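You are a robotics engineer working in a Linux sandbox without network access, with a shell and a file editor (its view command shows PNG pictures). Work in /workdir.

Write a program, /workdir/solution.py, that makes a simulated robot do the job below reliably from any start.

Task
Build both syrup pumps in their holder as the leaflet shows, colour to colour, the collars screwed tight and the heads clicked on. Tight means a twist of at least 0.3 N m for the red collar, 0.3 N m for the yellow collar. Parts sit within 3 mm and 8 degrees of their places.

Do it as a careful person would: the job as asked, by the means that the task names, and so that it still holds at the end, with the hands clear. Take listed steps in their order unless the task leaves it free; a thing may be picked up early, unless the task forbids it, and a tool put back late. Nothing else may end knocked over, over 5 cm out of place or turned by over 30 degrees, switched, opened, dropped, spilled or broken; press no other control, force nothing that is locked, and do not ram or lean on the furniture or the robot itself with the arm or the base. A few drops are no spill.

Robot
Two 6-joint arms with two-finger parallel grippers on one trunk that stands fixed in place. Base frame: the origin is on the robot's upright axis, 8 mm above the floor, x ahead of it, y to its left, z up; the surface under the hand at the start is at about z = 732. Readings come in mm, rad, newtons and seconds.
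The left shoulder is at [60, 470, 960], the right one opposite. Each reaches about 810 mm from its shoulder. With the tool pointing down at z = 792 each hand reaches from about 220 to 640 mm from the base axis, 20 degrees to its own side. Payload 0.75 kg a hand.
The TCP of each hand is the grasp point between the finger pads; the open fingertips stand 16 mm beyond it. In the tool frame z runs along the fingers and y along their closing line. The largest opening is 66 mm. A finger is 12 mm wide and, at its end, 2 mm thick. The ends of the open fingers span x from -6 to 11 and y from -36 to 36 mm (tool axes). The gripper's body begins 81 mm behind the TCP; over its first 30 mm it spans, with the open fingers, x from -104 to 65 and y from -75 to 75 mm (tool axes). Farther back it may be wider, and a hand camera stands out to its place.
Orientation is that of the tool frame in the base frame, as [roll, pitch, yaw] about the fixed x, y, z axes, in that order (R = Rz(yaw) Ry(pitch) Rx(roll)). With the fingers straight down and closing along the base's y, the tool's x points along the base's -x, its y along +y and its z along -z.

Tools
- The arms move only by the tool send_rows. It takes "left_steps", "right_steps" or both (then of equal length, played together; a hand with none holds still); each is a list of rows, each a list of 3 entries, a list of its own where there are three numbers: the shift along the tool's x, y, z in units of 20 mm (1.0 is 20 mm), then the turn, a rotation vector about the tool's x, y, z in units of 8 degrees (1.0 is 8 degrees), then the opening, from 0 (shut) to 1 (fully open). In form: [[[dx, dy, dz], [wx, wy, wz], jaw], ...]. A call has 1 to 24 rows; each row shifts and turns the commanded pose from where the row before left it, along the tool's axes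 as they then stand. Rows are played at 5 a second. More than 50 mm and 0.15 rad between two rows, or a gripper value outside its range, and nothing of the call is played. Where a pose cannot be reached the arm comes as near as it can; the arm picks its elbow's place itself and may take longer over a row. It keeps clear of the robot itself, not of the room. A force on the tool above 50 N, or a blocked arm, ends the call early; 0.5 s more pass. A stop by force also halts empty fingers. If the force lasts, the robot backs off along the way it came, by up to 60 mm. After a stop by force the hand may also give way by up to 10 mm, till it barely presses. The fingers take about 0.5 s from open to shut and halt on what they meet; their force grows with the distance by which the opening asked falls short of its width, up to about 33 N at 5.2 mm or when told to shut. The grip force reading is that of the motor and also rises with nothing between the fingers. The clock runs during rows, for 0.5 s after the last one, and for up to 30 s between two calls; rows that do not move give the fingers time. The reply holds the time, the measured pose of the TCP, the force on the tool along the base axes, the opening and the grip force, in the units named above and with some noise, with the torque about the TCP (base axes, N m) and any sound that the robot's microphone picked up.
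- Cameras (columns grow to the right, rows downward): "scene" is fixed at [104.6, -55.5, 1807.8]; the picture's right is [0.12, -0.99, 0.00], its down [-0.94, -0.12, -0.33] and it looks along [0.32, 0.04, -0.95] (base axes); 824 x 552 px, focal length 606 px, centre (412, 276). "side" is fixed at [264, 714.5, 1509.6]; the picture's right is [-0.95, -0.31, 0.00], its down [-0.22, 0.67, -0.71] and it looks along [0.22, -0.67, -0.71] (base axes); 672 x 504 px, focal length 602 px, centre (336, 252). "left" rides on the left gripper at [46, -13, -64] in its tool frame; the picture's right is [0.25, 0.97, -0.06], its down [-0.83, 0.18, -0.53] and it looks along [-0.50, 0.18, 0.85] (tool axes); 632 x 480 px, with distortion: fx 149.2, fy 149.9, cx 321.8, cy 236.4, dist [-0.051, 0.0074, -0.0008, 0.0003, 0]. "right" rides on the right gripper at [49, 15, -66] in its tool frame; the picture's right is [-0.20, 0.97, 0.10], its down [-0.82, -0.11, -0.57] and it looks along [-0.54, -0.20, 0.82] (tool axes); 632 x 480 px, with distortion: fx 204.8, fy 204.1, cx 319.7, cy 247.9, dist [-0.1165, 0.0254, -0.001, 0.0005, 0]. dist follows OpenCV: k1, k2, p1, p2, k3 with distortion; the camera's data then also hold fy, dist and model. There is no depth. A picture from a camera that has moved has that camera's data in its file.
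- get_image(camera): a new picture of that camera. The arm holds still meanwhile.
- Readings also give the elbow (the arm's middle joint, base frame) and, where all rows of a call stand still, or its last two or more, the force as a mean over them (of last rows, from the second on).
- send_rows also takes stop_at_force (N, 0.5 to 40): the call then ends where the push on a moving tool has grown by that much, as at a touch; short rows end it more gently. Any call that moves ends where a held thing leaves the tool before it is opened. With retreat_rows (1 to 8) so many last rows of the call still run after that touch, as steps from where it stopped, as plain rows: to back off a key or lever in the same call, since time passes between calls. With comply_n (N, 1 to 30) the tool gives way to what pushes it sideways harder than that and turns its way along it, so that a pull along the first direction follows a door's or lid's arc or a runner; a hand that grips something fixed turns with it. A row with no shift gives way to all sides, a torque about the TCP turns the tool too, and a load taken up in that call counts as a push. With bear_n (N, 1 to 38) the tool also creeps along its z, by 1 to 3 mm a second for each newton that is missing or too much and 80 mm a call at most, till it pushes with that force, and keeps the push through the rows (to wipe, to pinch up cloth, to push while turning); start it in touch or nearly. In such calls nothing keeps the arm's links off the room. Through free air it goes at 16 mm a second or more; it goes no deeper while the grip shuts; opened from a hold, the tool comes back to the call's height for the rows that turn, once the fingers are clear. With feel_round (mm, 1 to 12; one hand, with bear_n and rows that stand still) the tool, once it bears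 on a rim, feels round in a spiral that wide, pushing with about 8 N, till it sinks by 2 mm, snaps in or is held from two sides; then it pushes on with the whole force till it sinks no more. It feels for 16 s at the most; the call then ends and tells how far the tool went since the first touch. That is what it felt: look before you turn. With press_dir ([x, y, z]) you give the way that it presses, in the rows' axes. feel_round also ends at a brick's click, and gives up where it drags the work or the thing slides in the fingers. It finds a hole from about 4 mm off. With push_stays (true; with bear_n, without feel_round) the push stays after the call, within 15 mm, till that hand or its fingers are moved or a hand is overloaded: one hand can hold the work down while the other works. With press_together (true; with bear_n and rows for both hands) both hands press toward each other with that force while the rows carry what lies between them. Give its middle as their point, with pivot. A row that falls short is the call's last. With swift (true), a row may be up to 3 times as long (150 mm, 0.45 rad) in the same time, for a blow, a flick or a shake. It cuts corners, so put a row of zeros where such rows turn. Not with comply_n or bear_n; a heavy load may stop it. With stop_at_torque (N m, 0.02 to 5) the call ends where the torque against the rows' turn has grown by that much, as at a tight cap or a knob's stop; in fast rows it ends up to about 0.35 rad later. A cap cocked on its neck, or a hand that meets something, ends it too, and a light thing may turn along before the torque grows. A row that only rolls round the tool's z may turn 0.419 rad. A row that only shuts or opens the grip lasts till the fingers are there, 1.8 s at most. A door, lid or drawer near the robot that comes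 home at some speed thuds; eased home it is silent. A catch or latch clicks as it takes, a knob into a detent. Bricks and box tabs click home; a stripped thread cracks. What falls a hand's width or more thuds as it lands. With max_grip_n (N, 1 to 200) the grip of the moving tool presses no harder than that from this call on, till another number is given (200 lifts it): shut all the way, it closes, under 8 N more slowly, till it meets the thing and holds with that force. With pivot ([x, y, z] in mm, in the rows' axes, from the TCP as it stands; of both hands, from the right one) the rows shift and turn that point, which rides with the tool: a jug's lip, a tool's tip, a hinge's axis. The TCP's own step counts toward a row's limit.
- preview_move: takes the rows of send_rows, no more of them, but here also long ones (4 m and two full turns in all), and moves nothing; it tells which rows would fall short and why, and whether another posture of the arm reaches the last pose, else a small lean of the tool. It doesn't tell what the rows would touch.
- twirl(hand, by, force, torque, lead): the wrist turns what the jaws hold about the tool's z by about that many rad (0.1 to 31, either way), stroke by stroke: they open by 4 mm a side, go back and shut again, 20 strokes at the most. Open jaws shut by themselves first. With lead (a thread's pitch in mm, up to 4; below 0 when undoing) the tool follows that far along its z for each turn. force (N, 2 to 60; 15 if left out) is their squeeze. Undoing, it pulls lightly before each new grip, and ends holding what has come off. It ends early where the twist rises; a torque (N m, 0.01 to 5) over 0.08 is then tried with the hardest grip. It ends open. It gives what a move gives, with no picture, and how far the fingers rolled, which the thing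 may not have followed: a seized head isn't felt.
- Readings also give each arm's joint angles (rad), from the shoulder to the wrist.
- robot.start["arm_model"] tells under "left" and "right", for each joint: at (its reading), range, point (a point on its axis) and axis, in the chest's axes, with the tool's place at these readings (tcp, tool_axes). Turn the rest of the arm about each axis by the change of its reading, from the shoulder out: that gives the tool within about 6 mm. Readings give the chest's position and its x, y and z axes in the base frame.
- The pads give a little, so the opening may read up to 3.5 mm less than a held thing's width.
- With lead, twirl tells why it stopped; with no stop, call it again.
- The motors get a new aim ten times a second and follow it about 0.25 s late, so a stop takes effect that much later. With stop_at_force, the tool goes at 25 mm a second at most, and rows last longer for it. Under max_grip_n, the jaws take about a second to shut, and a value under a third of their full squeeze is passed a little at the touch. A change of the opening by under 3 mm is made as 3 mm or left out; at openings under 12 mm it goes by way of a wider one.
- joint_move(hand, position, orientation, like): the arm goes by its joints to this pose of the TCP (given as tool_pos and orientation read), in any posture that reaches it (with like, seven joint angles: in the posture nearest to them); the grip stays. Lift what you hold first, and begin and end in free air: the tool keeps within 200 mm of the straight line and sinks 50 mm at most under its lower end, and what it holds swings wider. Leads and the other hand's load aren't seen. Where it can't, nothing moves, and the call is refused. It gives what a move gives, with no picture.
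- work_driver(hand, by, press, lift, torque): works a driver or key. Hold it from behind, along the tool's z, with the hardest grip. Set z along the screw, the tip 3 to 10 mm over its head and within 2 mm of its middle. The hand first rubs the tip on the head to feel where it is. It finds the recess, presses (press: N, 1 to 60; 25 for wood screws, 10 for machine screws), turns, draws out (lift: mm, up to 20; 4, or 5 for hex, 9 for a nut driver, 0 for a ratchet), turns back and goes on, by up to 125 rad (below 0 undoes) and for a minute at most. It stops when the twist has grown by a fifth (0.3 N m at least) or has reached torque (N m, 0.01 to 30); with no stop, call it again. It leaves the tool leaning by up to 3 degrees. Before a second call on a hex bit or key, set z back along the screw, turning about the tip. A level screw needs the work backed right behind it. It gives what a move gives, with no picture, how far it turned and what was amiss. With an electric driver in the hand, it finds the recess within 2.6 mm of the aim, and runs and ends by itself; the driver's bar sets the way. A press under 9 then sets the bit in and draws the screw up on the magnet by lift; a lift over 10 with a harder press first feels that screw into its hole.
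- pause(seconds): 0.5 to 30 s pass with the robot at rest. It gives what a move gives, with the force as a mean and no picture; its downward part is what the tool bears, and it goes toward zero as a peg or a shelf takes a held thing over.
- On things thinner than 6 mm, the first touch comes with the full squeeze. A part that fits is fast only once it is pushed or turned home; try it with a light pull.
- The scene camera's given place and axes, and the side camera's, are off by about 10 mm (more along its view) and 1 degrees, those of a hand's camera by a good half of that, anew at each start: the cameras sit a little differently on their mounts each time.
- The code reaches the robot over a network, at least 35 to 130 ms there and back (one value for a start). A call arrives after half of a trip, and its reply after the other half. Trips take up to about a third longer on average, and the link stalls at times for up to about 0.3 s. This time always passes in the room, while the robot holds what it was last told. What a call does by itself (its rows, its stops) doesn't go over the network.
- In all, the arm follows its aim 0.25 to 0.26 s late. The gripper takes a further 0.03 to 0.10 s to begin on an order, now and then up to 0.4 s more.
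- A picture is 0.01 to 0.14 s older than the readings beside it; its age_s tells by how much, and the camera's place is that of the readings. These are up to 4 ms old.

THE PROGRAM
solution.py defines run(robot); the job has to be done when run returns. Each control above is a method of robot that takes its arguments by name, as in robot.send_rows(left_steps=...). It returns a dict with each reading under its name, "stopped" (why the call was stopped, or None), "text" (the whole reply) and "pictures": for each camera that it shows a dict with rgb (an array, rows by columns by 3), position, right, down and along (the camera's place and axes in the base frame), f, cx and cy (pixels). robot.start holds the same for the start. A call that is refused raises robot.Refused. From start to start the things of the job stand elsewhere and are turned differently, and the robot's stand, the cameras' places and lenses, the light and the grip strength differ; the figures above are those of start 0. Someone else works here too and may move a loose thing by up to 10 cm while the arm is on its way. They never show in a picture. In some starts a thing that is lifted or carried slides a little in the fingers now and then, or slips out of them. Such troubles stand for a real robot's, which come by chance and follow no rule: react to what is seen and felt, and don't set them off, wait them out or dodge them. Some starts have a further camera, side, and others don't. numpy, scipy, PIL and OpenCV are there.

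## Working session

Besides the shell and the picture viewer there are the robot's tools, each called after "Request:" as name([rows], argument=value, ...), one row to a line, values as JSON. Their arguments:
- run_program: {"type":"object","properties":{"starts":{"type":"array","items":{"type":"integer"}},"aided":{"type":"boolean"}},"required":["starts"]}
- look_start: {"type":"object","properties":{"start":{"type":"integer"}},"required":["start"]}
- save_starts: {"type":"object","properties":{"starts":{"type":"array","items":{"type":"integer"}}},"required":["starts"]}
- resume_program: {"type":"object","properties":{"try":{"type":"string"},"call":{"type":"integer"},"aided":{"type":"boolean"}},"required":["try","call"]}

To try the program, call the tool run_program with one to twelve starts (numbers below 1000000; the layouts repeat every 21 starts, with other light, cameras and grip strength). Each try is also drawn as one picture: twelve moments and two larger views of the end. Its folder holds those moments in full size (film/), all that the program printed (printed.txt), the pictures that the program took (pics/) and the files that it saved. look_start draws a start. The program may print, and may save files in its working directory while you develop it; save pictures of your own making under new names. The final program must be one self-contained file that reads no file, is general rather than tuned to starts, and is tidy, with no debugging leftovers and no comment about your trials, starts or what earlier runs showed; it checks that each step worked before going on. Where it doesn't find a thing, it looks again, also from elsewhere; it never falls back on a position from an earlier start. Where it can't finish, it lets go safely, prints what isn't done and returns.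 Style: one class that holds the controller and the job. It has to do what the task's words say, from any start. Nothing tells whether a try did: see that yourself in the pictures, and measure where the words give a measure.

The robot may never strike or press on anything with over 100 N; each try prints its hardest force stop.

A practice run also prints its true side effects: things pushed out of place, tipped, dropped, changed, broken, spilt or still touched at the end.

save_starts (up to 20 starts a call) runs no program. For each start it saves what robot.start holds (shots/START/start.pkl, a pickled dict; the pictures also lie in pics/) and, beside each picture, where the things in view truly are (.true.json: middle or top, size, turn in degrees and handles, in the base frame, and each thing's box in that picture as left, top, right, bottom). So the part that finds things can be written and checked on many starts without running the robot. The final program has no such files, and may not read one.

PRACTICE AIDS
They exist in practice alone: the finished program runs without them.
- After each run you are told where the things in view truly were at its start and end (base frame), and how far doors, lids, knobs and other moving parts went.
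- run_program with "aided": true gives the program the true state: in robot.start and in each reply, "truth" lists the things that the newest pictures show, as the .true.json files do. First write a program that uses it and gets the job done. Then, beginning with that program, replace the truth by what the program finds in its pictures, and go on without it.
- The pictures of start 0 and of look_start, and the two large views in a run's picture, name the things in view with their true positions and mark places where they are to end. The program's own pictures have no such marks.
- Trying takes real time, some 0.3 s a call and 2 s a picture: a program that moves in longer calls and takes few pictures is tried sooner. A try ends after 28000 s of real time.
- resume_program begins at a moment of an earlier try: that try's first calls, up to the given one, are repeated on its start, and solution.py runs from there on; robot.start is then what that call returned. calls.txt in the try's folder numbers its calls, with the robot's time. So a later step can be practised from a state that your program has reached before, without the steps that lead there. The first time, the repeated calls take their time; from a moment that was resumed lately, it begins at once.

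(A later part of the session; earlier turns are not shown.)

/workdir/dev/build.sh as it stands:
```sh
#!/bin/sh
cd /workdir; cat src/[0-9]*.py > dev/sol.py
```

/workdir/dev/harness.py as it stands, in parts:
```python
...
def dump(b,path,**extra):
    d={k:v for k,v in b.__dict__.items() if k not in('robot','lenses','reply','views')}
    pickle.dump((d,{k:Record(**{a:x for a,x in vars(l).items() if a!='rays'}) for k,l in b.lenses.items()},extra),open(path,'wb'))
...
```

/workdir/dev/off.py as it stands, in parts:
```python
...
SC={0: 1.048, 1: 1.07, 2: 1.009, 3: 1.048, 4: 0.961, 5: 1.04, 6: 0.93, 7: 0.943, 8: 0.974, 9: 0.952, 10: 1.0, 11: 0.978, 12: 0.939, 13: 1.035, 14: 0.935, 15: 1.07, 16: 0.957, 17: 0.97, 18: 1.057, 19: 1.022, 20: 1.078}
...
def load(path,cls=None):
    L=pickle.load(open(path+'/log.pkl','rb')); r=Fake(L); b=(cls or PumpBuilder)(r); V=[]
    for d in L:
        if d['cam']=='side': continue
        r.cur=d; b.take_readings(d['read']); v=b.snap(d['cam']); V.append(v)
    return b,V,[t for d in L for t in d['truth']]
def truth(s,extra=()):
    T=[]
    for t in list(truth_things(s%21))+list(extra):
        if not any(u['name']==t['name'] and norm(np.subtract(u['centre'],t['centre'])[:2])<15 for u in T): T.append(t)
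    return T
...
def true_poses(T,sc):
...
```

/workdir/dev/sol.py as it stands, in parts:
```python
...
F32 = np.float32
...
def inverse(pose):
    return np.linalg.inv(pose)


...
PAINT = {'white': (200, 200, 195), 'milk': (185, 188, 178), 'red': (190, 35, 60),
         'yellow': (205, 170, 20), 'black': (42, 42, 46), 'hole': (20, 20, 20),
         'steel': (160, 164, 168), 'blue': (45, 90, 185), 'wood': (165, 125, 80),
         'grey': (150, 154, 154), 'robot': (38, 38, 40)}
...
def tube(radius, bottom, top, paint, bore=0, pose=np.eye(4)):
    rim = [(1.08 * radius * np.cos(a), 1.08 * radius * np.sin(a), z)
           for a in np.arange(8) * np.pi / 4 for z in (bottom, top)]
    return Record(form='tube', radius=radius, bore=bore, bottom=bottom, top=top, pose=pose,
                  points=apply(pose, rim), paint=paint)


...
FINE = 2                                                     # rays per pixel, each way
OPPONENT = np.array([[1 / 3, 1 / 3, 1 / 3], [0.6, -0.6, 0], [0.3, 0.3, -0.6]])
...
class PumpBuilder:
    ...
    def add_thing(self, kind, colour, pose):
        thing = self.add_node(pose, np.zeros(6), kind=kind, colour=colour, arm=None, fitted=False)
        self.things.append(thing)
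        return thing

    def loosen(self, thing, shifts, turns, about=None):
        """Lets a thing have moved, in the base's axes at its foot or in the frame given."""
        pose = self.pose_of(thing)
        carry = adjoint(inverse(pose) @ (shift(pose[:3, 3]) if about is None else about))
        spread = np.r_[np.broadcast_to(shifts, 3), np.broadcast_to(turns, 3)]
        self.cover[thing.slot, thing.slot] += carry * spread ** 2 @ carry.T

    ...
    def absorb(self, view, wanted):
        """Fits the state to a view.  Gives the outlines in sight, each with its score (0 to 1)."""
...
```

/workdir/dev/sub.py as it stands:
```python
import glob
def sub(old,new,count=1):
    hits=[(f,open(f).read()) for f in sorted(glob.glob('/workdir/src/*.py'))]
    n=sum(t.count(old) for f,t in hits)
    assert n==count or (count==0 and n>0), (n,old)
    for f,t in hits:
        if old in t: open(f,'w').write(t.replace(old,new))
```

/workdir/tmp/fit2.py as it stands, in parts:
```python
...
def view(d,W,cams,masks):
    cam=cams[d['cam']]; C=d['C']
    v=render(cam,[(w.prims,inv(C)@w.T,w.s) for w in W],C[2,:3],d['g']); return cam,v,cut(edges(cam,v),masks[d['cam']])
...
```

View /workdir/tmp/b.png

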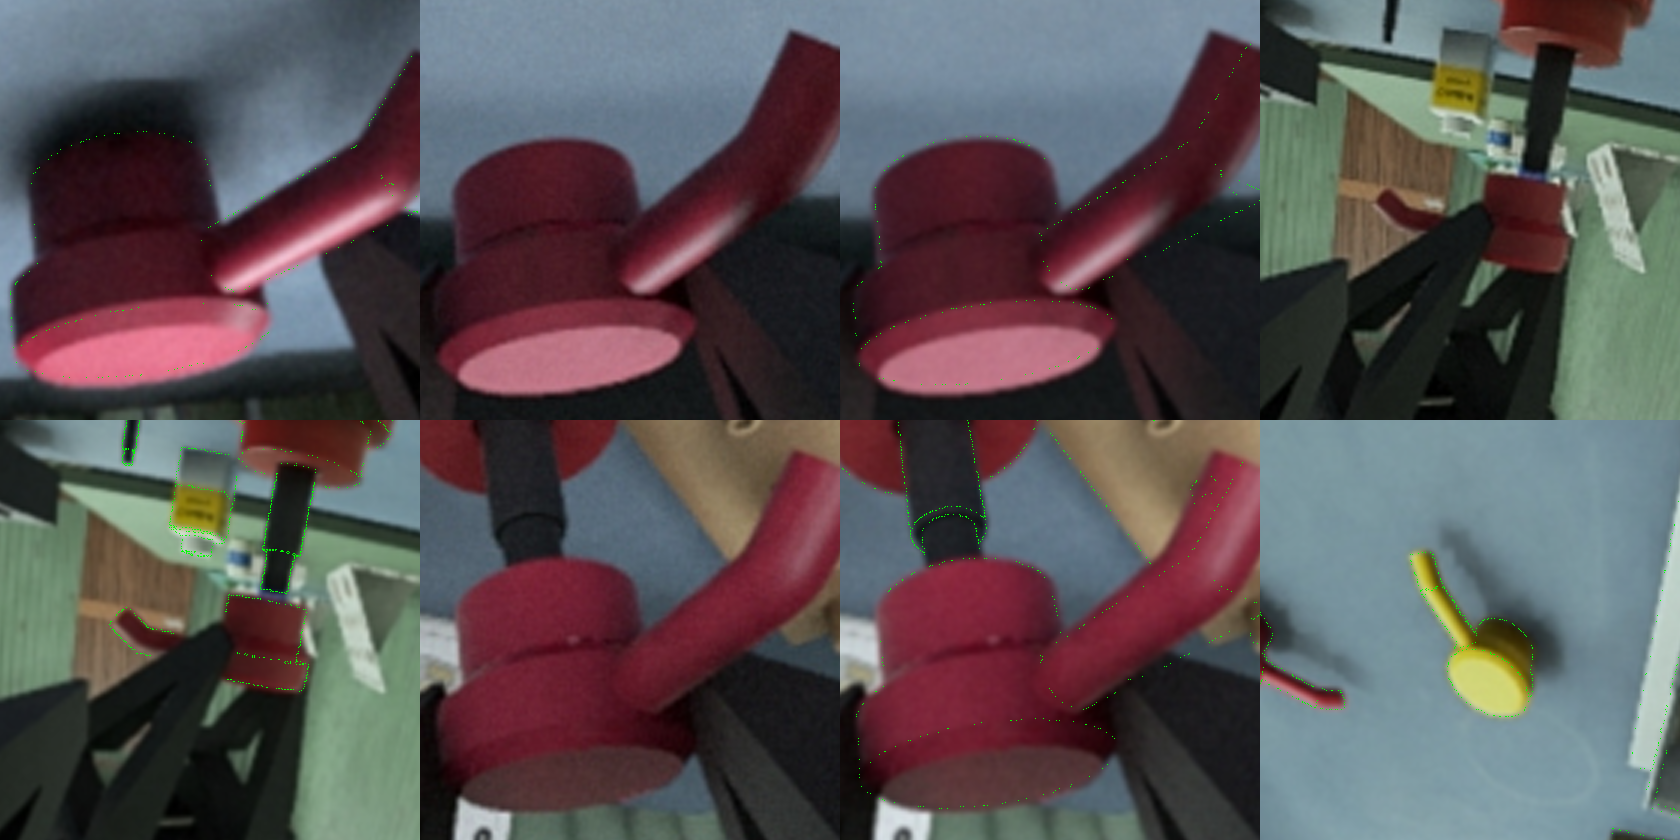

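View /workdir/tmp/a.png

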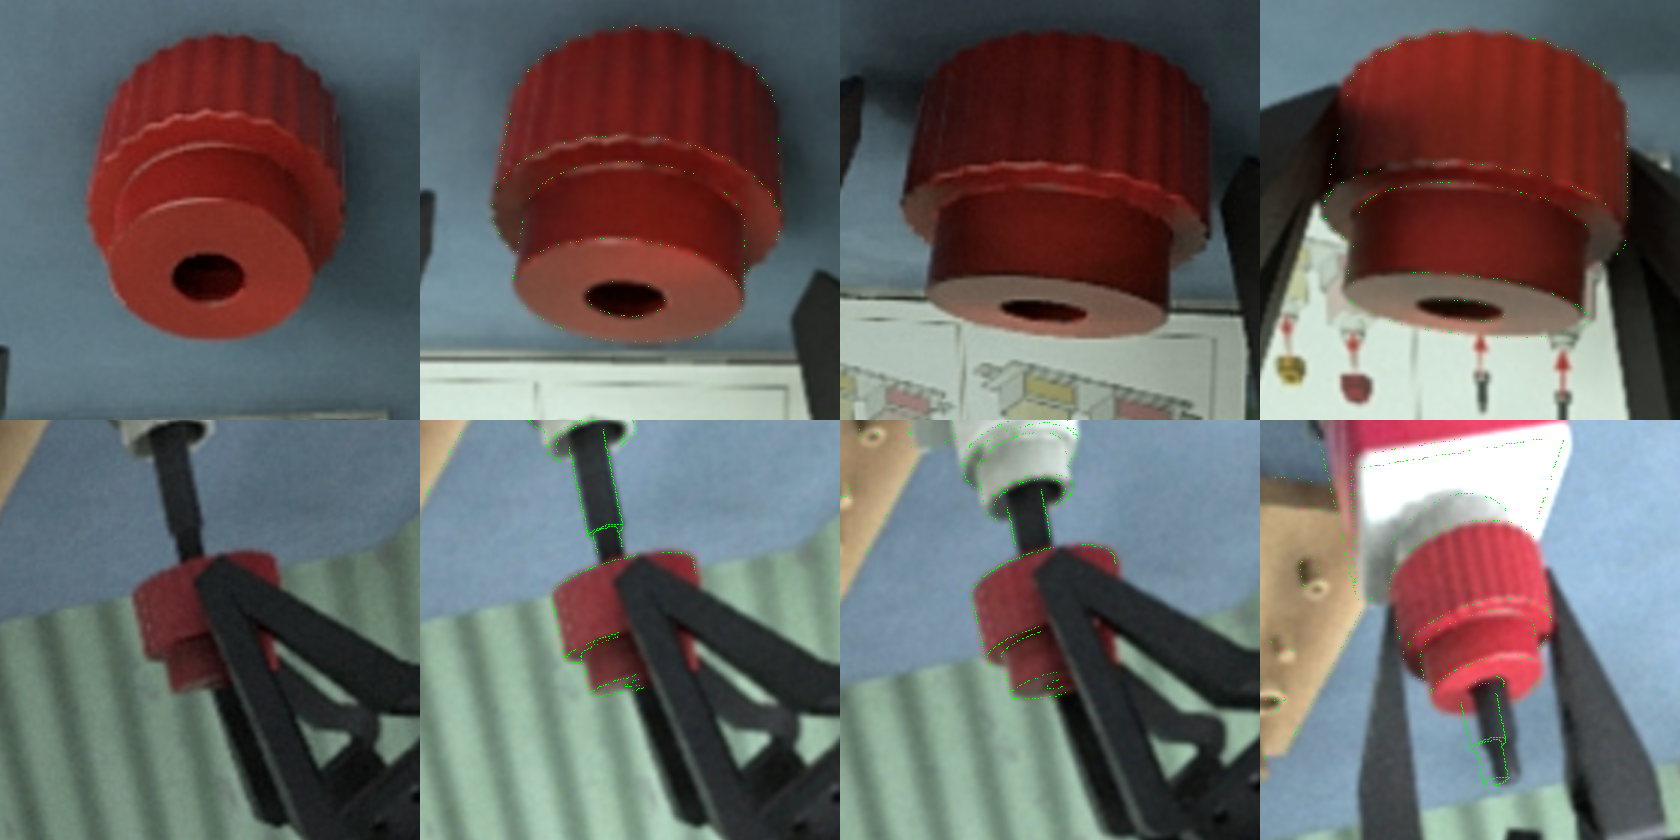

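```bash
cd /workdir && export OPENBLAS_NUM_THREADS=1 && python - <<'EOF'
import sys; sys.path.insert(0,'dev')
from sub import sub
sub("""        solids = [tube(10.5, 0, 13.8, colour), tube(14, 13.8, 20.6, colour),
                  tube(3.5, 10, 32.5, colour, 0, spout),""","""        solids = [tube(10.5, 0, 13, colour), tube(14, 13, 20, colour), tube(12.4, 20, 22, colour),
                  tube(3.5, 10, 32.5, colour, 0, spout),""")
sub("""        step = cv2.absdiff(drawing.rgb[dy:, dx:], drawing.rgb[:height - dy, :width - dx])
        y, x = np.nonzero(cv2.transform(step, np.ones((1, 3))) > 25)
        behind = depth[y, x] > depth[y + dy, x + dx]
        found.append(np.c_[x + dx * behind, y + dy * behind, x + dx / 2, y + dy / 2])""",
"""        step = cv2.transform(cv2.absdiff(rgb[dy:, dx:], rgb[:height - dy, :width - dx]),
                             np.ones((1, 3)))
        y, x = np.nonzero(step > 25)
        behind = depth[y, x] > depth[y + dy, x + dx]
        shade = ((owner[y, x] == owner[y + dy, x + dx])
                 & (step[y, x] < 0.7 * (rgb[y, x] + rgb[y + dy, x + dx]).sum(1) / 2))
        found.append(np.c_[x + dx * behind, y + dy * behind, x + dx / 2, y + dy / 2, shade])""")
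sub("    depth, owner = drawing.depth, drawing.owner\n","    depth, owner, rgb = drawing.depth, drawing.owner, drawing.rgb\n")
sub("pixels = (found[chosen, 2:] + 0.5)","pixels = (found[chosen, 2:4] + 0.5)")
sub("""            length=free.sum() / FINE / 1.27))""","""            trust=1 - 0.75 * found[chosen, 4], length=free.sum() / FINE / 1.27))""")
sub("""    weights = np.minimum(strength, 12) / np.minimum(strength, 12).sum()
""","""    weights = np.minimum(strength, 12) * outline.trust[:110]
""")
sub("outline.slopes, weights / strength))","outline.slopes, weights / weights.sum() / strength))")
sub("np.minimum(np.sqrt(energy[:, 0]) / 8, 1))","np.minimum(np.sqrt(energy[:, 0]) / 8, 1) * outline.trust)")
sub("near[hit], facing[hit] = depth[hit], -1","near[hit], facing[hit] = depth[hit], -1")
sub("np.outer(0.68 + 0.32 * np.maximum(facing[hit], -0.5),\n                                      F32(PAINT[solid.paint]))","np.outer(0.72 + 0.28 * facing[hit], F32(PAINT[solid.paint]))")
sub("""                    view.image, drawing, outline, offsets[outline.index], reach)""","""                    view.image, drawing, outline, offsets[outline.index],
                    reach * np.clip(outline.zoom, 1, 3 if reach > 3 else 1.5))""")
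sub("tube(3.9, 0, 35.3, 'milk'), tube(11.7","tube(3.9, 0, 35.3, 'milk'), tube(11.7")
EOF
sh dev/build.sh; python dev/show.py 009 barrel 105 85r 87 89r 92r 95r 105 122 138; cp tmp/a.png tmp/b.png
cat > tmp/t3.py <<'EOF'
import sys; sys.path.insert(0,'/workdir/dev')
from off import *
S={}
for s in (42,43,44,45,46,47,48,49,50,51,53,54):
    b,V,ex=load(f'runs/007_start{s}')
    for k,c,p in true_poses(truth(s,ex),SC[s%21]):
        t=b.add_thing(k,c,p); b.loosen(t,(1,1,.1),(.002,.002,.02))
    W=[t for t in b.things if t.kind!='leaflet']
    for v in V:
        R=b.absorb(v,W); L=np.log(np.maximum(cv2.transform(v.image,inverse(OPPONENT)),0)/v.table+.1)-np.log(1.1)
        f=np.dstack([L[...,0]-L[...,2],L[...,0]-L[...,1],L.mean(2)])
        S.setdefault(('tablecol',v.camera=='scene'),[]).append(np.log(v.table[0]/v.table[[2,1,0]])[None])
        for o in R:
            if o.score>.55:
                d=o.drawing; m=cv2.erode((d.owner[::2,::2]==o.index).astype(np.uint8),np.ones((3,3))); y,x=np.nonzero(m); F=f[y+d.low[1],x+d.low[0]]; rgb=d.rgb[::2,::2][y,x]; sat=np.ptp(rgb,axis=1)>50
                for q in (0,1):
                    if (sat==q).sum()>4: S.setdefault((o.thing.kind+str(o.thing.colour or '')+str(q),v.camera=='scene'),[]).append(F[sat==q][np.random.randint((sat==q).sum(),size=60)])
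                m=cv2.dilate((d.owner[::2,::2]==o.index).astype(np.uint8),np.ones((21,21)))>cv2.dilate((d.owner[::2,::2]>=0).astype(np.uint8),np.ones((5,5))); y,x=np.nonzero(m)
                if len(y): S.setdefault(('around',v.camera=='scene'),[]).append(f[y+d.low[1],x+d.low[0]][np.random.randint(len(y),size=30)])
pickle.dump(S,open('tmp/cols.pkl','wb'))
for k in sorted(S):
    A=np.vstack(S[k]); print(f'{k[0]:14s}','S' if k[1] else 'h',*np.percentile(A,[5,25,50,75,95],axis=0).T)
EOF
python tmp/t3.py
```

```text
85 left rack0.82 barr0.77 plun0.95 spri0.27 coll0.84 head0.49 bott0.88 head0.59 hold0.71
87 left rack0.80 barr0.56 plun0.94 spri0.00 coll0.81 head0.44 head0.47 hold0.71
89 left rack0.77 barr0.55 plun0.92 spri0.64 spri0.00 coll0.85 head0.35 hold0.69
92 left rack0.79 barr0.51 plun0.95 head0.45 bott0.85 ball0.91 head0.60 hold0.66
95 right rack0.66 barr0.54 plun0.95 spri0.26 spri0.55 coll0.88 bott0.68 ball0.96 hold0.00
105 right rack0.67 barr0.58 plun0.93 spri0.28 spri0.56 coll0.86 bott0.67 ball0.95 hold0.29
122 right rack0.67 barr0.51 plun0.94 spri0.31 spri0.57 coll0.88 bott0.64 ball0.93 hold0.35
138 right rack0.64 barr0.82 plun0.94 spri0.18 spri0.58 coll0.83 bott0.64 ball0.93 hold0.43
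around         h [-0.03 -0.01  0.01  0.03  0.28] [-0.02 -0.01  0.01  0.02  0.14] [-0.36 -0.12 -0.02  0.07  0.25]
around         S [-0.02  0.    0.02  0.03  0.07] [-0.02  0.    0.01  0.02  0.05] [-0.25 -0.06  0.03  0.1   0.21]
ball1          h [-0.63 -0.47 -0.36 -0.24 -0.02] [-0.31 -0.2  -0.12 -0.04  0.1 ] [-0.38 -0.17 -0.03  0.1   0.29]
ball1          S [-0.61 -0.49 -0.39 -0.31 -0.21] [-0.28 -0.18 -0.12 -0.06  0.01] [-0.25 -0.03  0.1   0.23  0.42]
barrel0        h [0.22 0.27 0.3  0.35 0.52] [0.08 0.1  0.11 0.16 0.25] [-0.24  0.13  0.31  0.44  0.63]
barrel0        S [0.25 0.3  0.33 0.37 0.41] [0.07 0.09 0.12 0.16 0.22] [-0.69 -0.    0.36  0.54  0.72]
bottlered0     h [0.17 0.25 0.28 0.34 0.51] [0.07 0.11 0.12 0.18 0.3 ] [-0.44  0.09  0.36  0.54  0.76]
bottlered0     S [0.23 0.28 0.32 0.36 0.4 ] [0.09 0.11 0.14 0.19 0.27] [-0.66  0.26  0.56  0.68  0.88]
bottlered1     h [0.39 0.6  0.8  0.99 1.23] [0.32 0.58 0.81 1.06 1.42] [-0.66 -0.43 -0.27 -0.07  0.22]
bottlered1     S [0.38 0.54 0.71 0.87 1.11] [0.28 0.5  0.68 0.87 1.18] [-0.62 -0.34 -0.11  0.1   0.3 ]
bottleyellow0  h [0.14 0.23 0.28 0.35 0.49] [0.05 0.1  0.12 0.18 0.26] [-0.5  -0.06  0.3   0.49  0.72]
bottleyellow0  S [0.24 0.28 0.32 0.36 0.44] [0.08 0.11 0.14 0.17 0.26] [-0.83  0.16  0.54  0.74  0.92]
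bottleyellow1  h [0.44 0.73 1.07 1.41 1.89] [0.15 0.21 0.27 0.33 0.43] [-0.57 -0.35 -0.15  0.05  0.29]
bottleyellow1  S [0.37 0.51 0.71 1.05 1.59] [0.14 0.18 0.25 0.31 0.37] [-0.57 -0.26 -0.03  0.23  0.66]
collarred0     h [0.65 0.95 1.11 1.28 1.59] [0.7  1.09 1.26 1.45 1.7 ] [-1.95 -1.46 -0.94 -0.55 -0.2 ]
collarred0     S [0.85 1.1  1.24 1.36 1.71] [0.9  1.16 1.37 1.54 1.88] [-1.92 -1.44 -1.06 -0.72 -0.32]
collarred1     h [0.75 0.88 1.   1.13 1.3 ] [0.77 1.02 1.14 1.26 1.39] [-0.87 -0.52 -0.28 -0.09  0.16]
collarred1     S [0.7  1.   1.05 1.18 1.29] [0.65 1.01 1.12 1.25 1.58] [-0.55 -0.22 -0.07  0.09  0.19]
collaryellow0  h [0.76 1.19 1.45 1.74 2.1 ] [0.2  0.28 0.36 0.49 0.91] [-1.79 -1.28 -0.78 -0.32  0.23]
collaryellow0  S [0.91 1.23 1.45 1.65 2.  ] [0.21 0.33 0.41 0.49 0.66] [-1.86 -1.36 -0.81 -0.34  0.11]
collaryellow1  h [0.75 1.09 1.37 1.65 2.22] [0.17 0.23 0.29 0.34 0.42] [-0.63 -0.28 -0.    0.22  0.48]
collaryellow1  S [0.88 1.2  1.38 1.61 2.26] [0.18 0.24 0.28 0.36 0.43] [-0.51  0.06  0.24  0.37  0.54]
headred1       h [0.59 0.79 0.92 1.04 1.26] [0.56 0.83 1.01 1.16 1.32] [-0.79 -0.27 -0.07  0.05  0.37]
headred1       S [0.73 0.88 0.99 1.06 1.25] [0.66 0.86 1.1  1.18 1.39] [-0.27 -0.06  0.06  0.15  0.52]
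headyellow1    h [0.65 0.99 1.28 1.55 1.97] [0.15 0.21 0.27 0.33 0.39] [-0.45 -0.01  0.17  0.31  0.5 ]
headyellow1    S [0.95 1.14 1.39 1.77 2.72] [0.15 0.23 0.31 0.35 0.42] [-0.28  0.09  0.29  0.45  0.64]
plunger0       h [-0.03  0.07  0.12  0.17  0.31] [-0.02  0.03  0.06  0.09  0.2 ] [-1.28 -1.03 -0.85 -0.68 -0.36]
plunger0       S [0.02 0.11 0.15 0.18 0.37] [0.   0.05 0.07 0.11 0.24] [-1.19 -0.89 -0.77 -0.63 -0.36]
rack0          h [0.6  0.71 0.79 0.89 1.06] [0.26 0.31 0.35 0.42 0.5 ] [-1.02 -0.5  -0.21  0.02  0.25]
rack0          S [0.7  0.8  0.91 1.05 1.25] [0.28 0.36 0.43 0.52 0.62] [-1.38 -0.81 -0.36 -0.02  0.22]
rack1          h [0.58 0.68 0.74 0.82 0.95] [0.25 0.3  0.33 0.38 0.48] [-0.35 -0.08  0.06  0.19  0.38]
rack1          S [0.67 0.73 0.79 0.83 0.92] [0.27 0.32 0.36 0.42 0.49] [-0.19  0.02  0.14  0.25  0.41]
spring0        h [0.14 0.18 0.21 0.24 0.33] [0.04 0.07 0.1  0.13 0.22] [-0.37 -0.12  0.04  0.19  0.46]
spring0        S [0.12 0.19 0.21 0.24 0.3 ] [0.03 0.07 0.09 0.13 0.2 ] [-0.7  -0.21  0.01  0.2   0.57]
tablecol       h [-0.41 -0.35 -0.23 -0.19 -0.13] [-0.32 -0.19 -0.13 -0.11 -0.03] [0. 0. 0. 0. 0.]
tablecol       S [-0.34 -0.33 -0.25 -0.19 -0.14] [-0.26 -0.17 -0.11 -0.09 -0.04] [0. 0. 0. 0. 0.]
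```

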